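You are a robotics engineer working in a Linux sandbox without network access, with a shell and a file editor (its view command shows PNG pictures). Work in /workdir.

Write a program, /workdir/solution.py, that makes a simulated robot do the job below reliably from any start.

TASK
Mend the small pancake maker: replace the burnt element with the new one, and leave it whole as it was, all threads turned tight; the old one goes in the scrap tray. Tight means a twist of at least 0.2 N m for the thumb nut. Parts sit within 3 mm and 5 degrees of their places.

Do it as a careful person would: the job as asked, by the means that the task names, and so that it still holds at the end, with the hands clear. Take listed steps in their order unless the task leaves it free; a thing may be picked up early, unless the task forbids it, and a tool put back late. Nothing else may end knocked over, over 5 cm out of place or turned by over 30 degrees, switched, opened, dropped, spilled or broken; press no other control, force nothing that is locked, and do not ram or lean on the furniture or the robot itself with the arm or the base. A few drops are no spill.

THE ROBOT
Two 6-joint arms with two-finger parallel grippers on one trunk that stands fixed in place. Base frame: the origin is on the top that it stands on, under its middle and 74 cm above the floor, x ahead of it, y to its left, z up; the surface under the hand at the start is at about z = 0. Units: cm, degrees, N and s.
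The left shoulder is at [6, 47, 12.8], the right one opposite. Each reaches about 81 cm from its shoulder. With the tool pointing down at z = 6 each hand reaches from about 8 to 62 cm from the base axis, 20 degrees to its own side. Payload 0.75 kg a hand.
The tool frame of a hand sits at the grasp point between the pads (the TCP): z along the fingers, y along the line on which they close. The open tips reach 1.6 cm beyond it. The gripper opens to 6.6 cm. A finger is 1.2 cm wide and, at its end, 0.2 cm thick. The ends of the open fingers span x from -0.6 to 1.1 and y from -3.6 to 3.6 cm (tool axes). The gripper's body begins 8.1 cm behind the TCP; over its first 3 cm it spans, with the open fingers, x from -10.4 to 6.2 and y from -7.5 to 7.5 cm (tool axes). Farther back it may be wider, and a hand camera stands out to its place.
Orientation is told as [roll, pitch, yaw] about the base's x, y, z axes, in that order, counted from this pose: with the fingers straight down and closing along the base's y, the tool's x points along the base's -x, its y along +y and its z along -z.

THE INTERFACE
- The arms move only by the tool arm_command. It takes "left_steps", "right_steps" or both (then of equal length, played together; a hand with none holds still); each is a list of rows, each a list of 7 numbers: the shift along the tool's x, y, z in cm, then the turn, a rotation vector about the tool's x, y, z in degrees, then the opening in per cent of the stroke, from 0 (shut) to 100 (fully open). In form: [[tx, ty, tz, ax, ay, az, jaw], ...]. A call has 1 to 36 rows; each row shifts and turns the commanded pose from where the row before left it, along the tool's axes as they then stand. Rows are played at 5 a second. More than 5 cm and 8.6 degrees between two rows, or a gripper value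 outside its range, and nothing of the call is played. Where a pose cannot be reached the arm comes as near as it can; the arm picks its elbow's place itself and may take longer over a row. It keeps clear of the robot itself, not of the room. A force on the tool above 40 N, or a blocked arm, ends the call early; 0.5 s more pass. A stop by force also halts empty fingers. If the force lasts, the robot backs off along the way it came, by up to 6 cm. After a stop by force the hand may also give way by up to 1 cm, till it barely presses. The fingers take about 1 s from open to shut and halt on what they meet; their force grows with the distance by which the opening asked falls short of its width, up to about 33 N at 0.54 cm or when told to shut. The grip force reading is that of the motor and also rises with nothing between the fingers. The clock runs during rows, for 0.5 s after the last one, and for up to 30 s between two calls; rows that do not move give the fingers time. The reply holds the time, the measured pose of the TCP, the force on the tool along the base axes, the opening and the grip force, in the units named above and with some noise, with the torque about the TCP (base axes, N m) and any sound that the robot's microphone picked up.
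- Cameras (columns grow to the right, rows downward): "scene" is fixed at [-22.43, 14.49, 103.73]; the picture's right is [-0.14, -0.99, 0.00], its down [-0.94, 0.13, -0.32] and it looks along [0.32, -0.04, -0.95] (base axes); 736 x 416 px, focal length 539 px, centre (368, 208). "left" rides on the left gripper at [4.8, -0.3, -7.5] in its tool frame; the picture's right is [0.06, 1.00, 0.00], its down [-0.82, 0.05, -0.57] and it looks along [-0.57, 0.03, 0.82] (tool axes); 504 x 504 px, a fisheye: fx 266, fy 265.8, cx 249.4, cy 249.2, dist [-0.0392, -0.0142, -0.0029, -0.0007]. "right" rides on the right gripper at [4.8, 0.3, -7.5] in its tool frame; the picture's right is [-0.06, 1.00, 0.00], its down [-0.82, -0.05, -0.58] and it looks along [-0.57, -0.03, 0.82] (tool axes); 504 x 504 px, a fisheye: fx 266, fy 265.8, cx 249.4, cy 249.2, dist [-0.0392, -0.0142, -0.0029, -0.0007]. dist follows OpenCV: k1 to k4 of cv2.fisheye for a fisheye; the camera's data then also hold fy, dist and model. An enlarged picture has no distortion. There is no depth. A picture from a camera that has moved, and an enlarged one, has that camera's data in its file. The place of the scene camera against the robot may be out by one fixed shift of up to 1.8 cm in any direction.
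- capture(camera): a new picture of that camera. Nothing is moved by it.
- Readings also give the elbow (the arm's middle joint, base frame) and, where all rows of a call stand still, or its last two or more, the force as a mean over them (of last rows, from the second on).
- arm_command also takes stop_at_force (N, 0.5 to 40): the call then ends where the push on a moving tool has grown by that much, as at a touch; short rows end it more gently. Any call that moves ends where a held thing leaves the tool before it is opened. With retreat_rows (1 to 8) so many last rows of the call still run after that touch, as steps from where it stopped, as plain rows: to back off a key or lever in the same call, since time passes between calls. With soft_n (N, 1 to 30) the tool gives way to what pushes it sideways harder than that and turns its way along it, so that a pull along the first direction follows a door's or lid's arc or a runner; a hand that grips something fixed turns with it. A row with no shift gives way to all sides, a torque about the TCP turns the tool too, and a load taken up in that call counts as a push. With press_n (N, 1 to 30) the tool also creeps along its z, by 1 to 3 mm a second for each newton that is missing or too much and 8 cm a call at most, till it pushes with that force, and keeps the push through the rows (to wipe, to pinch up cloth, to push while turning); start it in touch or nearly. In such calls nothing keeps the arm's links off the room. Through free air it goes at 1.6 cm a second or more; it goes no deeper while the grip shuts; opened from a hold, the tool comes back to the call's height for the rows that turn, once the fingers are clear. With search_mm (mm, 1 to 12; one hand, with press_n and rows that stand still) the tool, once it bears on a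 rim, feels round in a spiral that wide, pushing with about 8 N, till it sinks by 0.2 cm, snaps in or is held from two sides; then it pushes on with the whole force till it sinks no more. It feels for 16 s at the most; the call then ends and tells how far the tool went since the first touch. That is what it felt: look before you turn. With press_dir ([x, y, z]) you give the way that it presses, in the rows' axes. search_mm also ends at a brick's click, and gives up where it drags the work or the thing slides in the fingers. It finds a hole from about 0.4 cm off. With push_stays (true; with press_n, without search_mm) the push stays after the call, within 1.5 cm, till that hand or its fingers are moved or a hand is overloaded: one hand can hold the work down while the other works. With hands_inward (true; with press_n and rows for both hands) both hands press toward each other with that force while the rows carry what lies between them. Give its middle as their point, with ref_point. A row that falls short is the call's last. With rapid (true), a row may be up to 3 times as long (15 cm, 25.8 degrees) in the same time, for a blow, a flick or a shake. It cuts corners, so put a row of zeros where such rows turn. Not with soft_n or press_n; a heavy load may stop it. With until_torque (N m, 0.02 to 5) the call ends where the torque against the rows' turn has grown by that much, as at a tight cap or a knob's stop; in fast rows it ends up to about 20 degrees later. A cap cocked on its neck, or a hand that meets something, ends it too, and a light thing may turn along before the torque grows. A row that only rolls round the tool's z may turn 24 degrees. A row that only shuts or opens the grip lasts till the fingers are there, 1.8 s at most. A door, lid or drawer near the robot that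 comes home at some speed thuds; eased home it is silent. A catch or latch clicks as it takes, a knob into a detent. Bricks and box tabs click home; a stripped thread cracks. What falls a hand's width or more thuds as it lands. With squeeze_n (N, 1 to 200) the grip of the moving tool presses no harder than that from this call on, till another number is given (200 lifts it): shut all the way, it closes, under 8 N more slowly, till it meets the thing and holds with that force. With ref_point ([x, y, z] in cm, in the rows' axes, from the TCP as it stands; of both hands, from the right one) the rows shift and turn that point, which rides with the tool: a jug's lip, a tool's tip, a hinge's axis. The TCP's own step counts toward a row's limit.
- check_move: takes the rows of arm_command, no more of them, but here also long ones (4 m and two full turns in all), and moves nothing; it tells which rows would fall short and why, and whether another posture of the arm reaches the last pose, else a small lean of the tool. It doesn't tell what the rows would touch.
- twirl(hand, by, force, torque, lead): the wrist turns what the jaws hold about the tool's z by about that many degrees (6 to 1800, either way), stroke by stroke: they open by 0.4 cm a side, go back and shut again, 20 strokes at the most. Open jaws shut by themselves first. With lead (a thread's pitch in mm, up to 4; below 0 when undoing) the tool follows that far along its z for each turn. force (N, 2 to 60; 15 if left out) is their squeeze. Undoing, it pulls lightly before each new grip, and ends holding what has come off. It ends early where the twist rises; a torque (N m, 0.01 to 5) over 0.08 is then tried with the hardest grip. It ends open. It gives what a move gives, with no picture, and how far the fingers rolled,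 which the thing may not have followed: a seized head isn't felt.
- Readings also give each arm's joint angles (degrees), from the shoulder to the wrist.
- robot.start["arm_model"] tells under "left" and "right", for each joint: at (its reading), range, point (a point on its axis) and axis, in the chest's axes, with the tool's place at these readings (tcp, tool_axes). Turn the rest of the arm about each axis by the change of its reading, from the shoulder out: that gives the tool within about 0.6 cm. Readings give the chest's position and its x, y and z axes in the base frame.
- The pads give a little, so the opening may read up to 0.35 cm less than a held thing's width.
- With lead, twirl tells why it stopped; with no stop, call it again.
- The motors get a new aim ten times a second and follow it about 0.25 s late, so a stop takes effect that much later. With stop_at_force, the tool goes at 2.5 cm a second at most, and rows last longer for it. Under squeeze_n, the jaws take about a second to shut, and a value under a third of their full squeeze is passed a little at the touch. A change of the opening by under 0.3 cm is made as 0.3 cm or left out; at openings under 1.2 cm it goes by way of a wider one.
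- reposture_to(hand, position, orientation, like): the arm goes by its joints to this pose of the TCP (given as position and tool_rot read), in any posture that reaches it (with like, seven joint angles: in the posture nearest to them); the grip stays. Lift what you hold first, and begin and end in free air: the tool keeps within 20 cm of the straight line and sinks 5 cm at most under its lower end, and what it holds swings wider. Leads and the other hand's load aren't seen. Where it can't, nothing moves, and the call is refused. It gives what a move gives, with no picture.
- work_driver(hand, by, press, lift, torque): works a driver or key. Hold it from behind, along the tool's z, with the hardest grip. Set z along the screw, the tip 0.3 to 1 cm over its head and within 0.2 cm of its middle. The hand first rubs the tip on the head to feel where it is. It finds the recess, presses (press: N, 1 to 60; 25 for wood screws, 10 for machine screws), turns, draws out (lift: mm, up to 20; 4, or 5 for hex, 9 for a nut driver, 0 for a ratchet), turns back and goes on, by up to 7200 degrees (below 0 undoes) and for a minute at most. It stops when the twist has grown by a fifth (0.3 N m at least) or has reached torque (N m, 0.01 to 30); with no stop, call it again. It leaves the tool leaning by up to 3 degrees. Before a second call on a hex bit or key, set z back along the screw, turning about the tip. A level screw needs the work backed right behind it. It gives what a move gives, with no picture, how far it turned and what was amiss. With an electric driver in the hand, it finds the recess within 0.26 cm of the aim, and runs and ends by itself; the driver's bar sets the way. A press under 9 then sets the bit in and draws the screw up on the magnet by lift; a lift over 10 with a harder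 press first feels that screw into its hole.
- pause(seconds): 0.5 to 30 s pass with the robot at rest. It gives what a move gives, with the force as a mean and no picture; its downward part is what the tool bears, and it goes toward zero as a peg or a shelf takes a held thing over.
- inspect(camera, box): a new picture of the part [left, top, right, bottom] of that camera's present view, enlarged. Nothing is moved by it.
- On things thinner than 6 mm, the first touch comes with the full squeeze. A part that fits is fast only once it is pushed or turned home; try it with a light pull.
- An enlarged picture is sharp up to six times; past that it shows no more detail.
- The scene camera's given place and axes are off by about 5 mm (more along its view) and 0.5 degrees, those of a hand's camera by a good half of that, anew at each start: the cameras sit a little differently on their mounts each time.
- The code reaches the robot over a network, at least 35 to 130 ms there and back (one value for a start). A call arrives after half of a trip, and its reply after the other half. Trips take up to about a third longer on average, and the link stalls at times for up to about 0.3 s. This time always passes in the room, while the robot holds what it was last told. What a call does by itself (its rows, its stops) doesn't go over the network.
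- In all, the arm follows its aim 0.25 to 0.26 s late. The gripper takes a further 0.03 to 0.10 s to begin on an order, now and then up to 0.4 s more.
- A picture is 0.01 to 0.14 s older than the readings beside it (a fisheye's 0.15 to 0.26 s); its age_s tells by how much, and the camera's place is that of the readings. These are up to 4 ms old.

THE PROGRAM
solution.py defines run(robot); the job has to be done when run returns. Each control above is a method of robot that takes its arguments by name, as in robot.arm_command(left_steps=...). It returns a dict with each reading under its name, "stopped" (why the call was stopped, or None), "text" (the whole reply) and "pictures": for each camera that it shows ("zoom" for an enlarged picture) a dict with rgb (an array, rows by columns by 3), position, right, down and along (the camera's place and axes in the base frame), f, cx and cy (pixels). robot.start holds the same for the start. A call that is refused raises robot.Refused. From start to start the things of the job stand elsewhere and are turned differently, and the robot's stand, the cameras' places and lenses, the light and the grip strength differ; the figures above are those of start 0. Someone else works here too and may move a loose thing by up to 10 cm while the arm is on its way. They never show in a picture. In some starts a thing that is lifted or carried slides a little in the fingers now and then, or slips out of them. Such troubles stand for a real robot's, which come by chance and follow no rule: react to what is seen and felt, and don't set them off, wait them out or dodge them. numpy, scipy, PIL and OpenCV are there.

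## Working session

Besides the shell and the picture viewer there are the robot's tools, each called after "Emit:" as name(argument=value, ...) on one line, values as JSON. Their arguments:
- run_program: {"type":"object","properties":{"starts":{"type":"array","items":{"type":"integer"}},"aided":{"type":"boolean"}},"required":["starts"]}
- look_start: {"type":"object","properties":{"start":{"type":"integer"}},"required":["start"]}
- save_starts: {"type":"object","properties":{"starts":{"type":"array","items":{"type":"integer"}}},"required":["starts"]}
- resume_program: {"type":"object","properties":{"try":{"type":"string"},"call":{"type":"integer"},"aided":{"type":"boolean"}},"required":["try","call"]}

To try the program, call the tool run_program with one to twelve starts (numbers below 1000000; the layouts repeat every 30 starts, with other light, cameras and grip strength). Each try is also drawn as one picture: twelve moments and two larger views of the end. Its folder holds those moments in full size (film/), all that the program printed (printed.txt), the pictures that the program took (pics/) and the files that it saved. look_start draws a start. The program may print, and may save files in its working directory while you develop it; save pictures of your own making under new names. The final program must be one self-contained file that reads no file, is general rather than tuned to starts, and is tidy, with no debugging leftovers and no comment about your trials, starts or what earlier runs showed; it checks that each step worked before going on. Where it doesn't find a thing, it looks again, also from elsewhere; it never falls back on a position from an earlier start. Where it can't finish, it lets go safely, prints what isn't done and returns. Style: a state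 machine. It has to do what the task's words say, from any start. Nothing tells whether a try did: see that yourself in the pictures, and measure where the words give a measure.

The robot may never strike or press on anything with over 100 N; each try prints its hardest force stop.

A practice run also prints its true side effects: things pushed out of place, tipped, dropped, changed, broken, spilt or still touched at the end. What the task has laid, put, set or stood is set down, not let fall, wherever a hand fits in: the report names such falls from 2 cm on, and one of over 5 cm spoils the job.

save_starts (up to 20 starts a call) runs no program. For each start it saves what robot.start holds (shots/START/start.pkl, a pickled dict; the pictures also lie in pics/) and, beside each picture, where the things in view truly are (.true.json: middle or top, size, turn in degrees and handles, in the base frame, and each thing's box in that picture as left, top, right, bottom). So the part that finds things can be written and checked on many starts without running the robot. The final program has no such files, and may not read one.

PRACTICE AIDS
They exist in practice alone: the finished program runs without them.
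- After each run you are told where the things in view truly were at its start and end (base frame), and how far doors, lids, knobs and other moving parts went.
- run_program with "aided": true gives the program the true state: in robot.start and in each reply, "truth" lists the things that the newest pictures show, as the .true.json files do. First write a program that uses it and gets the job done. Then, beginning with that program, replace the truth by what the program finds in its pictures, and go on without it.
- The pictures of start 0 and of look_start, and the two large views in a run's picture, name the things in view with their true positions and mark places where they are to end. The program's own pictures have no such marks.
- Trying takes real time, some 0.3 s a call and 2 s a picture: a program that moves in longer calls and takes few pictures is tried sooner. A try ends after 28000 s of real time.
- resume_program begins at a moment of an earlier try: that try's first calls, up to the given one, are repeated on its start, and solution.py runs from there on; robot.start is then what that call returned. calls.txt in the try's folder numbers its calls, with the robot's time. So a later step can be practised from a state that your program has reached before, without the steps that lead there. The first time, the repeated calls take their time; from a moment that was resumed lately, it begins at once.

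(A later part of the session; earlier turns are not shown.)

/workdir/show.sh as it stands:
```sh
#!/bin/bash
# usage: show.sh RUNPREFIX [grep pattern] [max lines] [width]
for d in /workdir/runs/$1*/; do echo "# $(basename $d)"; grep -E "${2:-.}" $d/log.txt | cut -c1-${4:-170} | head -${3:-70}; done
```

Emit:
run_program(starts=[100,101,102,103], aided=true)

```text
start 100: the program ran to its end; ended at 395 s after 235 calls; force stops 0; side effects: pm housing was pushed out of place; pm plate is still touched; picture: runs/047_start100/film.png
truly, at the start (base frame, cm): well plate middle [27.0, 11.0, 4.2], turned -90.0 degrees; new element middle [11.5, -19.5, 1.3], turned -117.0 degrees; thumb nut middle [27.0, 21.4, 6.0], turned -90.0 degrees; thumb nut middle [27.0, 0.6, 6.0], turned -90.0 degrees; scrap tray top [37.0, -16.5, 0.4], turned -90.0 degrees; leaflet middle [51.9, 21.9, 13.3], turned -83.0 degrees; small pancake maker middle [26.8, 11.0, 2.9], turned -90.0 degrees; scrap tray middle [37.0, -16.5, 1.8], turned -90.0 degrees; card insert middle [18.1, -15.7, 1.4], turned -85.0 degrees
truly, at the end (base frame, cm): well plate middle [27.7, 15.5, 9.0], turned 74.0 degrees; new element middle [25.5, 16.0, 2.9], turned -106.0 degrees; thumb nut middle [30.4, 30.4, 1.1], turned 21.0 degrees; thumb nut middle [34.1, -4.3, 1.1], turned -10.0 degrees; burnt element middle [37.7, -16.5, 1.9], turned 91.0 degrees; scrap tray top [37.0, -16.5, 0.4], turned -90.0 degrees; small pancake maker middle [25.5, 15.9, 2.9], turned -106.0 degrees; leaflet middle [51.9, 21.9, 13.3], turned -83.0 degrees; card insert middle [18.1, -15.7, 1.4], turned -85.0 degrees; scrap tray middle [37.0, -16.5, 1.8], turned -90.0 degrees
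END 235

start 101: the simulator could not run this start; take another

start 102: the program ran to its end; ended at 301 s after 168 calls; force stops 0; side effects: pm element is still touched; picture: runs/047_start102/film.png
truly, at the start (base frame, cm): well plate middle [32.0, 6.0, 4.2], turned -90.0 degrees; new element middle [15.2, -21.9, 1.5], turned 172.0 degrees; thumb nut middle [32.0, 16.4, 6.0], turned -90.0 degrees; thumb nut middle [32.0, -4.4, 6.0], turned -90.0 degrees; scrap tray top [42.0, -21.5, 0.4], turned -90.0 degrees; card insert middle [14.8, -12.8, 1.4], turned -94.0 degrees; small pancake maker middle [31.8, 6.0, 2.9], turned -90.0 degrees; scrap tray middle [42.0, -21.5, 1.8], turned -90.0 degrees; leaflet middle [55.2, 21.1, 13.3], turned -89.0 degrees
truly, at the end (base frame, cm): well plate middle [17.6, 19.9, 2.1], turned -148.0 degrees; new element middle [29.8, 8.8, 4.1], turned -106.0 degrees; thumb nut middle [34.4, 30.9, 1.1], turned 21.0 degrees; thumb nut middle [39.5, -9.3, 1.1], turned 16.0 degrees; burnt element middle [42.5, -21.4, 1.9], turned 90.0 degrees; scrap tray top [42.0, -21.5, 0.4], turned -90.0 degrees; small pancake maker middle [30.5, 9.5, 2.9], turned -106.0 degrees; card insert middle [14.8, -12.8, 1.4], turned -94.0 degrees; leaflet middle [55.2, 21.1, 13.3], turned -89.0 degrees; scrap tray middle [42.0, -21.5, 1.8], turned -90.0 degrees
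END 168

start 103: the program ran to its end; ended at 451 s after 275 calls; force stops 0; side effects: none; picture: runs/047_start103/film.png
truly, at the start (base frame, cm): well plate middle [27.0, 11.0, 4.2], turned -90.0 degrees; new element middle [7.3, -13.0, 2.1], turned -89.0 degrees; thumb nut middle [27.0, 21.4, 6.0], turned -90.0 degrees; thumb nut middle [27.0, 0.6, 6.0], turned -90.0 degrees; scrap tray top [37.0, -16.5, 0.4], turned -90.0 degrees; scrap tray middle [37.0, -16.5, 1.8], turned -90.0 degrees; leaflet middle [49.7, 22.1, 13.3], turned -84.0 degrees; small pancake maker middle [26.8, 11.0, 2.9], turned -90.0 degrees; card insert middle [7.6, -13.0, 1.4], turned -89.0 degrees
truly, at the end (base frame, cm): well plate middle [26.6, 11.1, 4.2], turned -91.0 degrees; thumb nut middle [26.7, 21.6, 6.0], turned -5.0 degrees; thumb nut middle [26.5, 0.8, 6.0], turned -50.0 degrees; burnt element middle [37.2, -16.5, 1.9], turned 90.0 degrees; scrap tray top [37.0, -16.5, 0.4], turned -90.0 degrees; small pancake maker middle [26.4, 11.2, 2.9], turned -91.0 degrees; card insert middle [7.6, -13.1, 1.4], turned -89.0 degrees; scrap tray middle [37.0, -16.5, 1.8], turned -90.0 degrees; leaflet middle [49.7, 22.1, 13.3], turned -84.0 degrees
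END 275
```

```bash
cd /workdir; ./show.sh 047 '^==|^[a-z_]+: |over seat|stopped|REFUSED|GUARD|Error|END|mended' 50 150
```

```text
# 047_start100
== survey at call 0 t 0
== plan_places at call 16 t 15
== undo_nuts at call 16 t 15
== lift_nuts at call 52 t 116
over seat [ 0.56 -0.21  2.27]
over seat [0.41 0.31 1.88]
== park_nuts at call 56 t 119
== undo_nuts at call 60 t 126
== take_plate_off at call 60 t 126
   [80 149.9] arm_command 16 {} l:[25.96, 31.68, 8.22] F[-2.6, 0.6, -0.3] M[-0.04, -0.08, 0.06] o0.0 stopped in row 8 (left hand): the held thing left
take_plate_off: a move was stopped: stopped in row 8 (left hand): the held thing left the tool; the commanded pose is now the measured one
== recover at call 80 t 150
== take_plate_off at call 85 t 156
== scrap_old at call 109 t 193
scrap_old: the burnt element is not where it was
== recover at call 111 t 200
== scrap_old at call 114 t 203
== scrap_old at call 129 t 225
== fit_new at call 147 t 260
== fit_new at call 163 t 287
== plug_in at call 177 t 313
plug_in: the maker was not where it had been
== recover at call 187 t 331
== plug_in at call 190 t 334
== press_home at call 203 t 353
== put_plate_on at call 215 t 367
put_plate_on: the maker was not where it had been
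== recover at call 235 t 395
END call 235 t 395.0 real 646
# 047_start101
== survey at call 0 t 0
== plan_places at call 16 t 14
== undo_nuts at call 16 t 14
== lift_nuts at call 52 t 115
over seat [ 0.73 -0.35  1.96]
over seat [0.28 0.27 2.04]
== park_nuts at call 56 t 118
== undo_nuts at call 60 t 124
== take_plate_off at call 60 t 124
   [82 150.7] arm_command 21 {} l:[18.33, 29.69, 8.07] F[2.2, -0.7, -0.7] M[0.02, 0.09, -0.04] o0.0 stopped in row 8 (left hand): the held thing left 
take_plate_off: a move was stopped: stopped in row 8 (left hand): the held thing left the tool; the commanded pose is now the measured one
== recover at call 82 t 151
== take_plate_off at call 87 t 157
# 047_start102
== survey at call 0 t 0
== plan_places at call 16 t 15
== undo_nuts at call 16 t 15
== lift_nuts at call 48 t 111
over seat [ 0.53 -0.25  2.23]
over seat [0.53 0.29 2.05]
== park_nuts at call 52 t 114
== undo_nuts at call 56 t 121
== take_plate_off at call 56 t 121
   [76 146.2] arm_command 18 {} l:[33.13, 24.43, 8.29] F[-1.2, -0.1, 0.3] M[0.05, -0.01, -0.03] o0.0 stopped in row 9 (left hand): the held thing left
take_plate_off: a move was stopped: stopped in row 9 (left hand): the held thing left the tool; the commanded pose is now the measured one
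== recover at call 76 t 146
== take_plate_off at call 81 t 152
== scrap_old at call 105 t 182
scrap_old: the burnt element is not where it was
== recover at call 108 t 189
== scrap_old at call 111 t 193
== scrap_old at call 129 t 221
== fit_new at call 145 t 251
== plug_in at call 153 t 265
plug_in: the maker has moved
== recover at call 155 t 270
== plug_in at call 158 t 273
plug_in: the pins do not go into the socket
== recover at call 168 t 301
END call 168 t 301.0 real 502
# 047_start103
== survey at call 0 t 0
== plan_places at call 16 t 15
== undo_nuts at call 16 t 15
== lift_nuts at call 52 t 115
over seat [ 0.5  -0.09  1.99]
over seat [0.38 0.2  2.18]
== park_nuts at call 56 t 118
== undo_nuts at call 60 t 125
== take_plate_off at call 60 t 125
== scrap_old at call 84 t 155
== scrap_old at call 97 t 175
== fit_new at call 115 t 205
== fit_new at call 130 t 231
== plug_in at call 145 t 254
== press_home at call 157 t 270
== put_plate_on at call 170 t 285
== set_nuts_on at call 205 t 324
== tighten_nuts at call 227 t 351
   [260 433.1] arm_command 14 {'until_torque': 0.1} l:[26.44, 21.2, 7.55] F[0.9, -0.7, -0.5] M[-0.16, 0.17, -0.14] o2.3 stopped in row 12 (left hand):
   [264 439.1] arm_command 14 {'until_torque': 0.1} r:[26.14, 1.53, 7.27] F[-1.1, -2.4, 0.4] M[-0.02, -0.26, -0.17] o2.3 stopped in row 8 (right hand)
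== check_work at call 269 t 444
The pancake maker is mended.
END call 275 t 450.9 real 765
```

```bash
cd /workdir && nproc; tail -4 runs/047_start101/log.txt | cut -c1-200; tail -2 runs/047_start101/calls.txt; for s in 100 101 102 103; do echo "# $s"; grep 'plate place' runs/047_start$s/log.txt | cut -c1-70; awk '/^== take_plate_off/{p=1} /^== scrap_old/{exit} p' runs/047_start$s/log.txt | grep -E 'grip|TRUE (well|small)|left \[|stopped|==|PLATE' | cut -c1-135 | head -$([ $s = 102 ] && echo 44 || echo 24); done
```

```text
2
      TRUE card insert [9.5, -14.5, 1.4] yaw -85.0 tilt 0 
      TRUE burnt element [16.0, 16.6, 2.9] yaw -89.0 tilt 0 
   (87) search PLATE: [ 4.46 57.52 -3.75 -2.06  1.29 36.7 ] mid [ 4.51 57.7   0.72] share 0.67 n 112
== take_plate_off at call 87 t 157
# 100
plate place [ 12.5   24.    -3.3    0.     0.   -44.66] [8.71 8.74 8.7
== take_plate_off at call 60 t 126
   (63) fit PLATE: [27.12 11.02  0.02 -0.35 -0.26 -0.05] mid [27.1  11.05  4.5 ] share 0.92 n 114
   (63) fit PLATE: [27.1  11.05  0.01 -0.07 -0.03 -0.01] mid [27.1  11.05  4.49] share 0.91 n 113
      66 left [29.53 25.66  5.35 -8.08  7.78 -0.16] F [1.8 1.  3. ] M [ 0.02  0.1  -0.04] o 3.6
   (68) fit PLATE: [27.15 11.08 -0.02 -0.03 -0.02  0.55] mid [27.14 11.08  4.46] share 0.96 n 81
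grip [ 2.52 14.54  5.33 -7.9   7.83 -0.45]
      TRUE well plate [26.7, 11.1, 5.5] yaw -89.0 tilt 6 
      TRUE small pancake maker [26.5, 11.1, 2.9] yaw -89.0 tilt 0 
   (71) fit PLATE_HELD: [27.21 11.73  1.02  7.21 -2.08  1.11] mid [28.75 25.52  7.05] share 0.99 n 87
grip [  2.55  14.7    5.08 -17.25  10.36  -1.78] 2.66
      TRUE well plate [26.6, 11.3, 6.2] yaw -89.0 tilt 8 
   (74) fit PLATE_HELD: [27.03 11.83  2.04  7.86 -0.89  1.22] mid [28.65 25.56  8.2 ] share 0.87 n 111
grip [  2.57  14.74   4.78 -25.7   11.64  -2.18] 2.81
      TRUE well plate [26.7, 12.0, 6.1] yaw -89.0 tilt 8 
   (77) fit PLATE_HELD: [26.43 12.33  2.75  4.95  5.19  0.12] mid [28.83 26.33  7.98] share 0.47 n 59 BAD
   (77) fit PLATE_HELD: [26.84 12.65  2.03  8.01  2.52  0.98] mid [28.83 26.36  8.11] share 0.86 n 118
grip [  2.59  14.65   4.62 -33.85   8.92  -3.91] 2.77
      TRUE well plate [26.6, 12.9, 6.0] yaw -89.0 tilt 8 
   [80 149.9] arm_command 16 {} l:[25.96, 31.68, 8.22] F[-2.6, 0.6, -0.3] M[-0.04, -0.08, 0.06] o0.0 stopped in row 8 (left hand): the 
take_plate_off: a move was stopped: stopped in row 8 (left hand): the held thing left the tool; the commanded pose is now the measured 
== recover at call 80 t 150
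      TRUE well plate [22.8, 16.2, 4.2] yaw -88.0 tilt 0 
      TRUE small pancake maker [25.6, 15.8, 2.9] yaw -105.0 tilt 0 
   (85) search PLATE: [  22.96   16.23   -0.05    0.84    0.49 -177.77] mid [22.92 16.2   4.43] share 0.93 n 184
# 101
plate place [  2.    24.    -3.3    0.     0.   -61.08] [ 9.18  8.17 1
== take_plate_off at call 60 t 124
   (63) fit PLATE: [16.95 10.7  -0.02 -0.28 -0.46 -0.41] mid [16.92 10.72  4.46] share 0.90 n 122
   (63) fit PLATE: [16.92 10.72 -0.01 -0.07 -0.02 -0.39] mid [16.92 10.72  4.47] share 0.90 n 119
      68 left [19.49 25.28  5.39 -8.42  7.27 -0.89] F [1.1 0.  2.9] M [0.08 0.08 0.02] o 3.6
   (70) fit PLATE: [16.94 10.75 -0.05 -0.   -0.06  0.  ] mid [16.93 10.75  4.43] share 0.97 n 100
grip [ 2.51 14.54  5.38 -8.32  7.3  -0.48]
      TRUE well plate [16.7, 11.1, 5.7] yaw -88.0 tilt 7 
      TRUE small pancake maker [16.5, 11.1, 2.9] yaw -88.0 tilt 0 
   (73) fit PLATE_HELD: [17.14 11.37  1.19  7.2  -2.57  0.47] mid [18.8  25.14  7.25] share 0.92 n 86
grip [  2.54  14.72   5.13 -18.23   9.94  -1.6 ] 2.7
      TRUE well plate [17.0, 11.5, 6.2] yaw -88.0 tilt 8 
   (76) fit PLATE_HELD: [17.28 11.79  2.01  8.08 -1.01  0.71] mid [19.01 25.48  8.22] share 0.88 n 121
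grip [  2.56  14.77   4.82 -26.91  11.1   -1.99] 2.81
      TRUE well plate [17.1, 12.3, 6.1] yaw -88.0 tilt 8 
   (79) fit PLATE_HELD: [16.82 12.22  2.62  4.83  5.07  0.35] mid [19.15 26.24  7.83] share 0.60 n 95
grip [  2.55  14.71   4.88 -31.65   6.1   -3.44] 2.77
      TRUE well plate [16.9, 12.9, 6.0] yaw -87.0 tilt 8 
   [82 150.7] arm_command 21 {} l:[18.33, 29.69, 8.07] F[2.2, -0.7, -0.7] M[0.02, 0.09, -0.04] o0.0 stopped in row 8 (left hand): the h
take_plate_off: a move was stopped: stopped in row 8 (left hand): the held thing left the tool; the commanded pose is now the measured 
== recover at call 82 t 151
      TRUE well plate [15.7, 16.6, 5.0] yaw -86.0 tilt 4 
      TRUE small pancake maker [16.0, 16.6, 2.9] yaw -89.0 tilt 0 
   (87) search PLATE: [ 4.46 57.52 -3.75 -2.06  1.29 36.7 ] mid [ 4.51 57.7   0.72] share 0.67 n 112
== take_plate_off at call 87 t 157
# 102
plate place [ 17.    19.5   -3.3    0.     0.   -60.38] [8.72 8.72 8.7
== take_plate_off at call 56 t 121
   (59) fit PLATE: [31.01  5.58  0.01 -0.33 -0.46 -0.65] mid [30.97  5.61  4.49] share 0.90 n 123
   (59) fit PLATE: [30.98  5.6  -0.   -0.07 -0.02 -0.6 ] mid [30.97  5.61  4.48] share 0.91 n 125
      62 left [33.54 20.1   5.34 -7.97  7.74 -1.2 ] F [0.8 1.4 8.3] M [-0.08  0.18 -0.1 ] o 3.58
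   (64) fit PLATE: [30.97  5.56  0.01 -0.06 -0.07 -0.21] mid [30.96  5.56  4.49] share 0.97 n 91
grip [ 2.54 14.54  5.39 -7.94  7.81 -0.33]
      TRUE well plate [31.7, 6.1, 5.3] yaw -89.0 tilt 6 
      TRUE small pancake maker [31.5, 6.0, 2.9] yaw -89.0 tilt 0 
   (67) fit PLATE_HELD: [31.19  6.21  1.01  5.51 -4.05  0.77] mid [32.65 20.15  6.7 ] share 1.00 n 91
grip [  2.6   14.66   5.14 -15.45  12.63  -1.56] 2.64
      TRUE well plate [31.7, 6.0, 6.2] yaw -89.0 tilt 7 
   (70) fit PLATE_HELD: [30.83  6.28  2.03  7.47  0.33  0.72] mid [32.68 20.03  8.06] share 0.89 n 118
grip [  2.6   14.73   4.95 -22.93  12.39  -2.68] 2.76
      TRUE well plate [31.5, 6.4, 6.1] yaw -89.0 tilt 7 
   (73) fit PLATE_HELD: [30.66  6.54  2.05  7.13  0.77  1.05] mid [32.46 20.34  7.98] share 0.87 n 138
grip [  2.62  14.72   4.75 -30.25  11.85  -4.  ] 2.82
      TRUE well plate [31.5, 7.1, 6.3] yaw -88.0 tilt 7 
   [76 146.2] arm_command 18 {} l:[33.13, 24.43, 8.29] F[-1.2, -0.1, 0.3] M[0.05, -0.01, -0.03] o0.0 stopped in row 9 (left hand): the 
take_plate_off: a move was stopped: stopped in row 9 (left hand): the held thing left the tool; the commanded pose is now the measured 
== recover at call 76 t 146
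      TRUE well plate [28.2, 9.9, 4.2] yaw -92.0 tilt 0 
      TRUE small pancake maker [30.5, 9.5, 2.9] yaw -106.0 tilt 0 
   (81) search PLATE: [27.43  9.59 -0.19  0.47 -1.75 -1.86] mid [27.3   9.56  4.29] share 0.87 n 166
== take_plate_off at call 81 t 152
   (83) fit PLATE: [27.54  9.58  0.07 -0.18 -0.8  -1.79] mid [27.48  9.59  4.55] share 0.99 n 175
   (83) fit PLATE: [27.48  9.59  0.05 -0.04 -0.03 -1.8 ] mid [27.48  9.59  4.53] share 0.98 n 174
      88 left [30.29 24.1   5.46 -7.92  7.79 -2.4 ] F [ 0.4 -0.7  1.5] M [0.02 0.06 0.  ] o 3.56
   (90) fit PLATE: [27.36  9.66 -0.04 -0.06 -0.   -1.54] mid [27.36  9.66  4.44] share 0.97 n 94
grip [ 2.52 14.53  5.4  -7.61  7.89 -0.44]
      TRUE well plate [28.1, 10.1, 6.2] yaw -91.0 tilt 5 
      TRUE small pancake maker [30.5, 9.5, 2.9] yaw -106.0 tilt 0 
   (93) fit PLATE_HELD: [27.64 10.01  1.91  2.25 -4.37 -1.21] mid [29.59 24.19  6.82] share 1.00 n 96
grip [  2.57  14.63   5.28 -12.08  12.78  -0.93] 2.58
      TRUE well plate [28.6, 10.4, 8.2] yaw -91.0 tilt 1 
   (96) fit PLATE_HELD: [27.87 10.    3.83 -0.51 -1.24 -1.15] mid [30.07 24.39  7.95] share 0.96 n 92
grip [  2.59  14.62   5.26 -11.84  13.61  -0.88] 2.58
      TRUE well plate [28.6, 10.3, 8.1] yaw -91.0 tilt 1 
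   (100) fit PLATE_HELD: [ 17.34  18.36  -1.5   -3.23  -2.66 -58.45] mid [30.61 24.47  2.45] share 0.85 n 85
      TRUE well plate [18.2, 19.1, 3.2] yaw -149.0 tilt 14 
      TRUE well plate [17.9, 19.8, 3.4] yaw -152.0 tilt 15 
      103 left [ 31.04  24.04   2.92   1.9   18.47 -62.1 ] F [-0.1 -0.8 10.7] M [-0.03  0.17  0.06] o 2.36
# 103
plate place [ 12.5   25.5   -3.3    0.     0.   -60.43] [1.43 1.43 1.4
== take_plate_off at call 60 t 125
   (63) fit PLATE: [25.83 11.21  0.04 -0.43  0.04 -1.05] mid [25.83 11.25  4.52] share 0.92 n 115
   (63) fit PLATE: [25.85 11.24  0.02 -0.06 -0.02 -0.99] mid [25.84 11.25  4.5 ] share 0.93 n 115
      67 left [28.54 25.72  5.38 -8.38  7.81 -1.33] F [0.7 0.6 5.5] M [ 0.03  0.12 -0.01] o 3.6
   (69) fit PLATE: [25.95 11.16  0.07 -0.    0.01 -0.26] mid [25.95 11.16  4.55] share 0.98 n 103
grip [ 2.54 14.55  5.34 -8.49  7.75 -0.5 ]
      TRUE well plate [26.7, 11.1, 6.5] yaw -90.0 tilt 2 
      TRUE small pancake maker [26.5, 11.1, 2.9] yaw -90.0 tilt 0 
   (72) fit PLATE_HELD: [25.84 11.56  2.19  1.58 -1.43 -0.2 ] mid [27.78 25.83  6.83] share 0.91 n 83
grip [  2.56  14.6    5.28 -11.92   9.97  -1.15] 2.58
      TRUE well plate [26.7, 11.3, 8.0] yaw -90.0 tilt 1 
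   (75) fit PLATE_HELD: [25.82 11.64  3.59  0.21  0.03 -0.3 ] mid [27.9  26.01  7.84] share 0.90 n 83
grip [  2.57  14.6    5.27 -12.05  10.07  -1.18] 2.58
      TRUE well plate [26.8, 11.3, 8.0] yaw -90.0 tilt 1 
   (79) fit PLATE_HELD: [ 12.83  24.91  -1.51  -1.92  -1.96 -60.22] mid [26.28 30.5   2.62] share 0.83 n 80
      TRUE well plate [13.6, 24.9, 2.7] yaw -150.0 tilt 1 
      TRUE well plate [13.7, 25.0, 0.9] yaw -150.0 tilt 0 
      82 left [ 26.73  30.26   2.17  -1.42  14.2  -60.43] F [ 3.4 -2.9 -0.1] M [ 0.26 -0.23  0.05] o 2.5tail: cannot open 'runs/047_start101/calls.txt' for reading: No such file or directory
```

View /workdir/runs/047_start102/film.png

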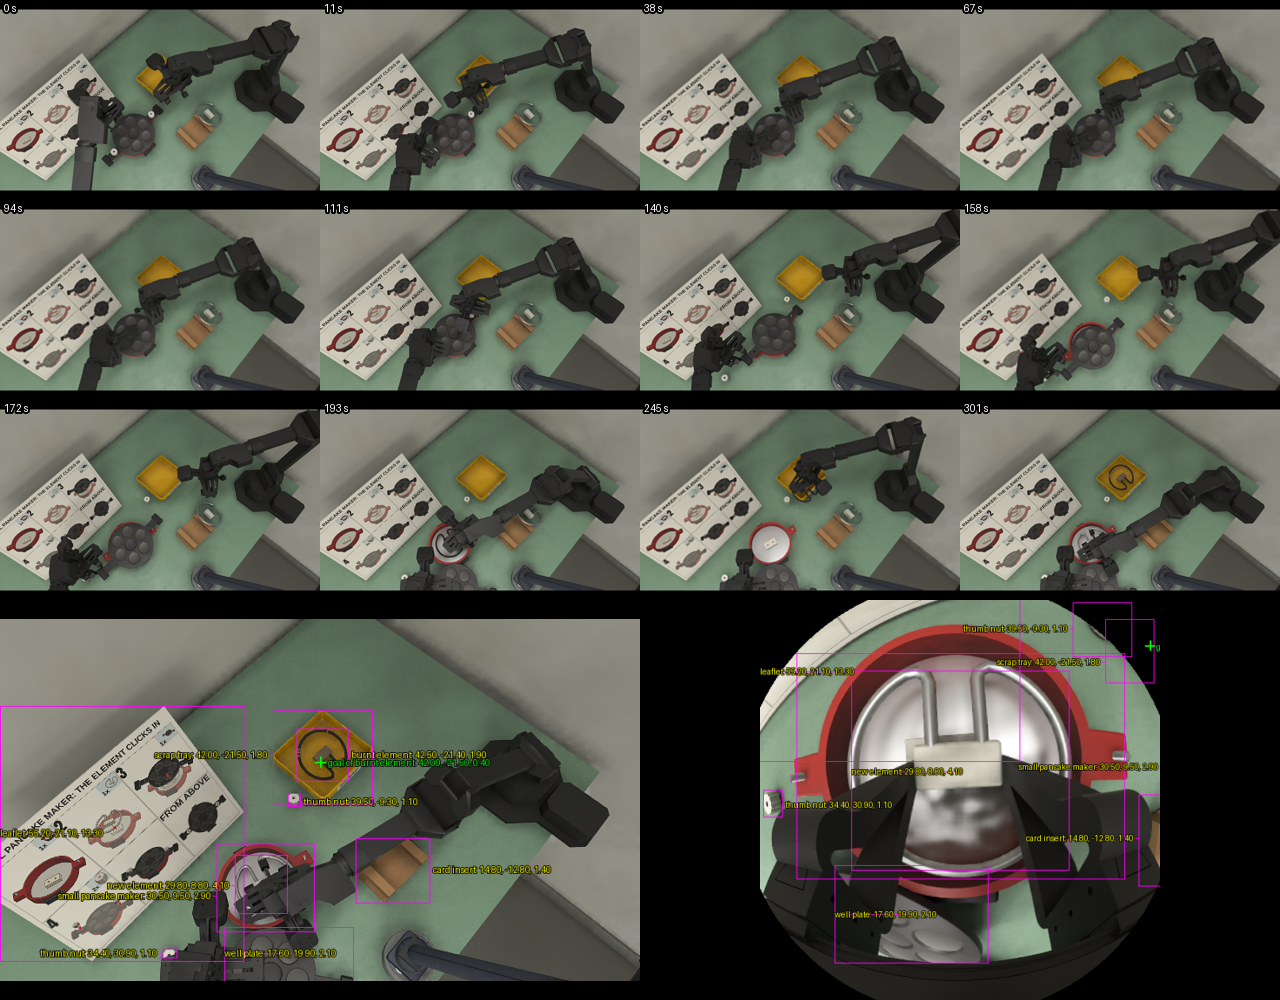

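```bash
cd /workdir && awk '/^== put_plate_on/{p=1} p' runs/047_start103/log.txt | grep -E '^rel|^down|nudged|rolled|twist|nut heights|==|BASE' | cut -c1-140 | head -48; echo; awk '/^== plug_in/{p=1} p' runs/047_start100/log.txt | grep -E '^rel|^down|==|BASE|TRUE small|proud' | cut -c1-125 | head -40; echo; awk '/^== plug_in/{p=1} p' runs/047_start102/log.txt | grep -E '^rel|^down|==|BASE|NEW|TRUE small' | cut -c1-125 | head -20
```

```text
== put_plate_on at call 170 t 285
   (189) fit BASE: [25.91 11.49 -0.08  0.64 -0.37 -0.25] mid [25.88 11.44  4.4 ] share 0.87 n 116
   (189) fit BASE: [25.76 11.32 -0.06 -0.12 -0.2  -0.19] mid [25.75 11.33  4.42] share 0.93 n 82
rel [ 2.23  0.28  3.65 -0.48 -0.96  0.55] holes [2.05 0.32 3.56 2.25 0.32 3.74]
rel [ 0.13  0.01  2.31 -0.01 -0.86  0.11] holes [0.04 0.01 2.31 0.08 0.01 2.31]
rel [-0.12  0.03  1.79  0.13  0.   -0.05] holes [-0.11  0.02  1.81 -0.12  0.02  1.76]
down 1.5 [-0.09  0.05  1.36  0.09  0.18 -0.  ] [ 0.7 -0.5 -2.4]
down 1.2 [-0.05  0.07  1.11  0.17  0.39  0.07] [-0.3  0.6 -2.4]
down 0.8 [ 0.09 -0.02  0.88 -0.01 -0.22 -0.09] [ 1.8 -0.1 -2.6]
rel [0.08 0.   0.85 0.2  0.15 0.08] holes [ 0.08 -0.01  0.88  0.11 -0.01  0.81]
== set_nuts_on at call 205 t 324
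down 0.45 [ 0.02 -0.02  0.58] [0.01 0.1  0.82] [8.1, 4.4]
nudged [ 0.02 -0.03  0.58] [ 0.06 -0.01  0.57] [8.5, 8.7]
rolled [-0.07 -0.07  0.55] [ 0.04 -0.02  0.55] [7.1, 6.8]
== tighten_nuts at call 227 t 351
nut heights {'left': np.float64(0.6701134501838117), 'right': np.float64(0.6899517564828859)} {'left': np.float64(101.57268093099073), 'righ
twist left -134 0.0 0.27 2.3
twist left -142 0.0 0.4 2.3
twist right 89 0.02 0.33 2.3
twist right 95 0.02 0.35 2.3
twist right 99 0.02 0.43 2.3
== check_work at call 269 t 444
nut heights {'left': np.float64(0.0682595985014336), 'right': np.float64(0.19116608090739717)} {'left': np.float64(2223.8691882371236), 'rig

== plug_in at call 177 t 313
   (179) fit BASE: [27.18 11.39 -0.09  0.03 -0.02  0.33] mid [27.18 11.39  4.39] share 0.00 n 0 BAD
   (179) fit BASE: [26.86 12.38  0.21  0.32  0.06 -2.66] mid [26.86 12.35  4.69] share 0.03 n 6 BAD
   (179) search BASE: none
   (181) search BASE: none
   (183) search BASE: none
   (185) search BASE: none
   (187) search BASE: [ 25.74  16.06  -0.1   -0.15   0.55 163.46] mid [25.73 16.09  4.38] share 0.75 n 98
== recover at call 187 t 331
      TRUE small pancake maker [25.5, 15.9, 2.9] yaw -106.0 tilt 0 
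== plug_in at call 190 t 334
   (193) fit BASE: [ 25.96  15.86  -0.08   0.03   0.44 -15.06] mid [25.99 15.86  4.4 ] share 0.83 n 186
rel [-0.39 -0.15  3.52 -0.63  0.77 -0.57]
   (195) fit BASE: [ 25.95  15.88  -0.09   0.05   0.36 -15.07] mid [25.98 15.87  4.39] share 0.74 n 136
rel [-0.05  0.04  2.19  0.43  0.25 -0.44]
   (197) fit BASE: [ 25.97  15.87  -0.08   0.04   0.43 -15.09] mid [26.   15.86  4.4 ] share 0.77 n 122
rel [ 0.09  0.02  1.69  0.44 -0.27  0.16]
down 1.0 [-0.1   0.02  1.1  -0.14  0.01 -0.14] [-0.7 -0.7  0.7]
down 0.6 [-0.06  0.01  0.62 -0.05  0.21  0.27] [-2.3  1.4  0.3]
down 0.3 [-0.05  0.07  0.25  0.54  0.11 -0.21] [-1.2  1.9  4.7]
== press_home at call 203 t 353
   (205) fit BASE: [ 25.91  15.88  -0.13  -0.04   0.38 -15.03] mid [25.94 15.88  4.35] share 0.83 n 197
proud 0.23192377018102656
   (213) fit BASE: [ 25.92  15.92  -0.12  -0.03   0.5  -15.06] mid [25.96 15.91  4.36] share 0.78 n 164
proud -0.009985522654184856
== put_plate_on at call 215 t 367
      TRUE small pancake maker [25.5, 15.9, 2.9] yaw -106.0 tilt 0 
   (233) fit BASE: [ 25.84  16.    -0.06   0.37  -0.42 -15.11] mid [25.8  15.98  4.42] share 0.93 n 124
   (233) fit BASE: [ 25.98  15.86  -0.07  -0.17  -0.07 -15.21] mid [25.98 15.88  4.41] share 0.85 n 58 BAD
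   (233) fit BASE: [ 25.99  15.86  -0.08  -0.16  -0.1  -15.18] mid [25.98 15.87  4.4 ] share 0.85 n 58 BAD
   (233) search BASE: none
   (235) search BASE: [ 25.61  16.24  -0.14   0.46  -0.36 -23.93] mid [25.57 16.21  4.34] share 0.69 n 104
== recover at call 235 t 395

== plug_in at call 153 t 265
   (155) fit BASE: [31.08  5.58  0.03  0.02 -0.02 -0.35] mid [31.08  5.58  4.51] share 0.02 n 3 BAD
   (155) fit BASE: [ 29.52   9.26  -0.1    0.15   0.71 -15.68] mid [29.57  9.24  4.38] share 0.90 n 147
   (155) search BASE: [ 29.51   9.26  -0.1    0.25   0.46 -15.86] mid [29.54  9.23  4.38] share 0.80 n 159
== recover at call 155 t 270
      TRUE small pancake maker [30.5, 9.5, 2.9] yaw -106.0 tilt 0 
== plug_in at call 158 t 273
   (160) fit BASE: [ 29.63   9.45  -0.06   0.14   0.35 -15.62] mid [29.65  9.43  4.42] share 0.88 n 169
   (160) fit NEW_INSIDE: [ 28.39   7.88   2.32   0.24   3.96 -15.27] mid [28.63  7.83  5.91] share 0.80 n 150
rel [-0.79 -1.84  2.38 -0.4   3.58  0.34]
   (162) fit BASE: [ 29.61   9.41  -0.07   0.07   0.44 -15.63] mid [29.65  9.4   4.41] share 0.91 n 187
   (162) fit NEW_INSIDE: [ 28.8    7.87   0.97   0.04   1.08 -15.83] mid [28.87  7.86  4.57] share 0.78 n 145
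rel [-0.37 -1.71  1.04 -0.12  0.62 -0.2 ]
   (164) fit BASE: [ 29.6    9.41  -0.04   0.14   0.45 -15.64] mid [29.63  9.4   4.44] share 0.91 n 188
   (164) fit NEW_INSIDE: [ 28.81   7.79   0.96  -0.21   0.95 -15.63] mid [28.87  7.79  4.56] share 0.75 n 139
rel [-0.33 -1.78  1.   -0.41  0.45 -0.  ]
down 1.0 [-0.26 -0.63  1.2   0.08  0.22  0.14] [-1.  -3.1  1.2]
down 0.6 [-0.2  -0.32  1.19  0.91  0.16  0.43] [0.4 5.  4.8]
== recover at call 168 t 301
```

```bash
cd /workdir; wc -l src/*; cat build.py dev/tail.py dev/ed.py; cat src/p0_head.py
```

```text
   83 src/p0_head.py
  378 src/p1_view.py
   55 src/p2_parts.py
  287 src/p3_arm.py
   61 src/p4_room.py
  144 src/p5_hands.py
  622 src/p6_job.py
 1630 total
import sys,glob
src=''.join(open(f).read() for f in sorted(glob.glob('/workdir/src/p*.py')))
if len(sys.argv)>1:
    src+='\n\nDEV='+repr(dict(a.split('=') for a in sys.argv[1:] if '=' in a))+'\n'+open('/workdir/dev/tail.py').read()
    for a in sys.argv[1:]:
        if a.endswith('.py'): src+='\n'+open(a).read()
compile(src,'solution.py','exec')
open('/workdir/solution.py','w').write(src); print('built',src.count('\n'),'lines')
# ---- dev tail
import pickle,time,glob,os,sys,traceback,io
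np.set_printoptions(precision=2,suppress=True,linewidth=200)
import builtins
T0=time.time()
def print(*a,**k):
    with open('log.txt','a') as f: builtins.print(*a,file=f)
def P6(p): return np.r_[p[:3,3],turn_of(p[:3,:3])]
def T6(p): return np.r_[p[:3,3],turn_of(p[:3,:3]@DOWN)]
class Tap:
    def __init__(s,robot,n=0): s.r=robot; s.start=robot.start; s.n=n; s.truth={}; s.t=robot.start.get('t',0); s.last=robot.start; s.note(robot.start)
    def note(s,r):
        k={}
        for t in r.get('truth') or []:
            if 'centre' in t: k.setdefault(t['name'],[]).append(t)
        s.truth.update(k)
    def __getattr__(s,name):
        f=getattr(s.r,name)
        def g(**k):
            if time.time()-T0>float(DEV.get('real',1600)) or s.t>1100: print('TIME GUARD'); raise Halt
            try: r=f(**k)
            except s.r.Refused as e: print('REFUSED',name,e); raise Halt
            s.n+=1; s.note(r); s.t=r.get('t',s.t)
            if 'left_position' in r:
                s.last=r
                extra=[l for l in r['text'].split('\n') if any(w in l for w in('heard','reach','short','clear of'))]
                if DEV.get("v")=="1" or r.get('stopped') or extra:
                    hs=[h for h in HANDS if k.get(h+'_steps') or k.get('hand')==h] or HANDS
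                    print(f'   [{s.n} {s.t:.1f}]',name,max(len(k.get(h+'_steps',[])) for h in HANDS),{a:b for a,b in k.items() if 'steps' not in a},*[f"{h[0]}:{r[h+'_position']} F{r[h+'_ft_force']} M{r[h+'_moment']} o{r[h+'_opening']}" for h in hs],(r.get('stopped') or '')[:90],[e[:110] for e in extra] or '')
                if name in('twirl',) or 'search_mm' in k or 'until_torque' in k and DEV.get('v'): print('      ',[l for l in r['text'].split('\n') if not l.startswith(('left_','right_','chest','t:'))])
            return r
        return g if callable(f) and name!='Refused' else f
def _named(): return {k:v for k,v in globals().items() if isinstance(v,Part)}
class Pk(pickle.Pickler):
    def persistent_id(s,o):
        if isinstance(o,Tap): return 'robot'
        if isinstance(o,Part): return next((k for k,v in _named().items() if v is o),None)
        if isinstance(o,type) and globals().get(o.__name__) is o and o.__module__==Part.__module__: return 'class '+o.__name__
class Up(pickle.Unpickler):
    def persistent_load(s,i): return s.tap if i=='robot' else globals()[i.split()[-1]]
def dump(o,f):
    with open(f,'wb') as fh: Pk(fh).dump(o)
def load(f,tap=None):
    u=Up(open(f,'rb')); u.tap=tap; return u.load()
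TAP=None; FITS=[]
def tr(*names,fresh=True):
    if fresh: TAP.capture(camera='scene')
    for n,ts in TAP.truth.items():
        if any(a in n for a in names):
            for t in ts: print('      TRUE',n,t['centre'],'yaw',t['yaw'],'tilt',t['tilt'],{k:v for k,v in t.items() if k not in('name','centre','yaw','tilt','size','box','foot_top_z')} or '')
def draw(view,items,k=2):
    im=cv2.resize(np.clip(view.rgb-6,0,255).astype(np.uint8)[...,::-1]*(0.7+0.3*(view.valid[...,None]>0)).astype(np.float32),None,fx=k,fy=k,interpolation=cv2.INTER_CUBIC).clip(0,255).astype(np.uint8)
    im=np.ascontiguousarray(im)
    for model,pose,o in items:
        P,O,L=model.outline(apply(inverse(pose),view.pose[:3,3]),[(a.solids,inverse(pose)@b) for a,b in o])
        if not len(P): continue
        px=view.project(apply(pose,P)); n=unit(view.project(apply(pose,P+.02*O))-px); f,c,u=find_edges(view,px,n,L,2.5,model.faint)
        for p,ff,cc,uu in zip(px,f,c,u):
            if uu: cv2.circle(im,tuple(int(v) for v in ((p+.5)*k-.5)*16),20,(0,255,0) if cc>.2 and abs(ff)<1.5 else (255,0,255),-1,cv2.LINE_AA,4)
    return im
_fit,_search,_depth=fit,search,[0]
def _report(kind,views,part,f,others=()):
    name=next((k for k,v in _named().items() if v is part),type(part).__name__)
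    if f is None: print(f'   ({TAP.n}) {kind} {name}: none'); return
    print(f'   ({TAP.n}) {kind} {name}: {P6(f.pose)} mid {apply(f.pose,part.middle)} share {f.share:.2f} n {f.count}'+('' if f.good else ' BAD'))
    if DEV.get('draw','1')=='1':
        os.makedirs('fits',exist_ok=True); FITS.append(0)
        cv2.imwrite(f'fits/{TAP.n:03d}_{len(FITS):03d}_{name}.jpg',draw(views[-1],[(part,f.pose,others)]),[1,85])
def fit(views,part,guess,reaches=NEAR,slack=None,others=()):
    f=_fit(views,part,guess,reaches,slack,others)
    if not _depth[0] and TAP: _report('fit',views,part,f,others)
    return f
def search(view,part,*a,**k):
    _depth[0]+=1
    try: f=_search(view,part,*a,**k)
    finally: _depth[0]-=1
    if TAP: _report('search',[view],part,f)
    return f
def show(job,*hs):
    for h in hs or HANDS: a=job.arms[h]; print('     ',TAP.n,h,T6(a.pose),'F',a.force,'M',a.moment,'o',a.opening)
def mapimg(job,f='map.png'):
    ims=[]
    for d in(job.room.table,job.room.air):
        im=np.where(d[...,None]>0,np.uint8([90,160,90]),np.uint8([40,40,40])).astype(np.uint8); im=cv2.resize(im,None,fx=3,fy=3,interpolation=0)
        for (x,y,r) in job.taken(): cv2.circle(im,(int((y+60)*6),int((x+25)*6)),int(r*6),(0,255,255),1)
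        ims.append(im[::-1,::-1])
    cv2.imwrite(f,np.hstack(ims))
_step=Job.step
class Halt(BaseException): pass
def step(job,state):
    print(f'== {state} at call {TAP.n} t {TAP.t:.0f}'); dump((job,state),f'ck_{TAP.n:03d}_{state}.pkl')
    job.nrec=getattr(job,'nrec',0)+(state=='recover')
    if DEV.get('stop')==state or job.nrec>int(DEV.get('rec',6)): raise Halt
    if 'dev_'+state in globals(): return globals()['dev_'+state](job)
    nxt=_step(job,state)
    if state=='plan_places': mapimg(job)
    if TAP.truth and DEV.get('tr'): tr('maker','plate','nut','element')
    return nxt
Job.step=step
def run(robot):
    global TAP
    if 'ck' in DEV:
        f=glob.glob('/workdir/runs/%03d_*/ck_*%s*.pkl'%(int(DEV['ck'].split(':')[0]),DEV['ck'].split(':')[1]))[0]
        TAP=Tap(robot,int(os.path.basename(f)[3:6])); job,state=load(f,TAP); print('resumed',f); job.__dict__.setdefault('heard',''); job.__dict__.setdefault('lost',[])
        if 'left_position' in robot.start:
            for a in job.arms.values(): a.update(robot.start); a.upper_arm=length(a.points[2]-a.shoulder)
    else: TAP=Tap(robot); job,state=Job(TAP),'survey'
    t0=time.time()
    try: job.run(DEV.get('state',state))
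    except Halt: pass
    except Exception: print(traceback.format_exc()); builtins.print(traceback.format_exc()[-400:])
    builtins.print('END',TAP.n); print('END call',TAP.n,'t',TAP.t,'real',round(time.time()-t0))
_go=Rig.go
def go(s,goals,pace=4.0,rest=1,opening=None,**o):
    pre={h:(s.arms[h].joints.copy(),s.arms[h].play.copy(),s.arms[h].path(g if isinstance(g,list) else [g],pace)[1:]) for h,g in goals.items()}
    st=_go(s,goals,pace,rest,opening,**o)
    with open('moves.txt','a') as f:
        for h,(j0,p0,(j1,p1)) in pre.items(): f.write(repr((TAP.n,h,pace,rest,bool(st),h in getattr(s,'loads',{}),*[np.round(v,3).tolist() for v in(j0,p0,j1,p1,s.arms[h].joints)]))+'\n')
    return st
Rig.go=go
def sub(f,a,b,n=1):
    f='/workdir/src/'+f if '/' not in f else f
    import glob
    f=glob.glob(f+'*')[0] if not f.endswith('.py') else f
    s=open(f).read(); assert s.count(a)>=1,(f,a); s=s.replace(a,b) if n==0 else s.replace(a,b,n); open(f,'w').write(s)
def block(f,start,end,new):
    import glob
    f=glob.glob('/workdir/src/'+f+'*')[0]; s=open(f).read(); i=s.index(start); j=s.index(end,i+1) if end else len(s)
    open(f,'w').write(s[:i]+new+s[j:])
"""Mend the small pancake maker: swap the burnt element for the new one.

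Lengths are in cm, angles in degrees, poses are 4 x 4 matrices in the base frame.
"""
import math

import cv2
import numpy as np
from scipy.optimize import least_squares
from scipy.spatial.transform import Rotation

HANDS = ("left", "right")
UP = np.array([0.0, 0.0, 1.0])


# ---------------------------------------------------------------- geometry

def frame(position=(0, 0, 0), axes=None):
    pose = np.eye(4)
    pose[:3, 3] = position
    if axes is not None:
        pose[:3, :3] = axes
    return pose


def turn(vector):
    """The rotation matrix of a rotation vector in degrees."""
    return cv2.Rodrigues(np.radians(np.asarray(vector, float)))[0]


def turn_of(axes):
    """The rotation vector, in degrees, of a rotation matrix."""
    return Rotation.from_matrix(axes).as_rotvec(degrees=True)


def flat(x, y, z=0.0, yaw=0.0):
    return frame((x, y, z), turn((0, 0, yaw)))


def inverse(pose):
    return frame(-pose[:3, :3].T @ pose[:3, 3], pose[:3, :3].T)


def apply(pose, points):
    return np.asarray(points, float) @ pose[:3, :3].T + pose[:3, 3]


def shifted(pose, shift):
    return frame(pose[:3, 3] + shift, pose[:3, :3])


def unit(vectors):
    return vectors / (np.linalg.norm(vectors, axis=-1, keepdims=True) + 1e-12)


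def length(vector):
    return float(np.linalg.norm(vector))


def heading(vector):
    return math.degrees(math.atan2(vector[1], vector[0]))


def yaw_of(pose):
    return heading(pose[:3, 0])


def tilt_of(pose):
    return math.degrees(math.acos(np.clip(pose[2, 2], -1, 1)))


def wrap(angle, period=360.0):
    return (angle + period / 2) % period - period / 2


def swing(start, end):
    """The smallest rotation that takes one direction to another."""
    axis = np.cross(start, end)
    return turn(unit(axis) * math.degrees(math.atan2(length(axis), np.dot(start, end))))


def ramp(values, low, high):
    return np.clip((values - low) / (high - low), 0, 1)
```

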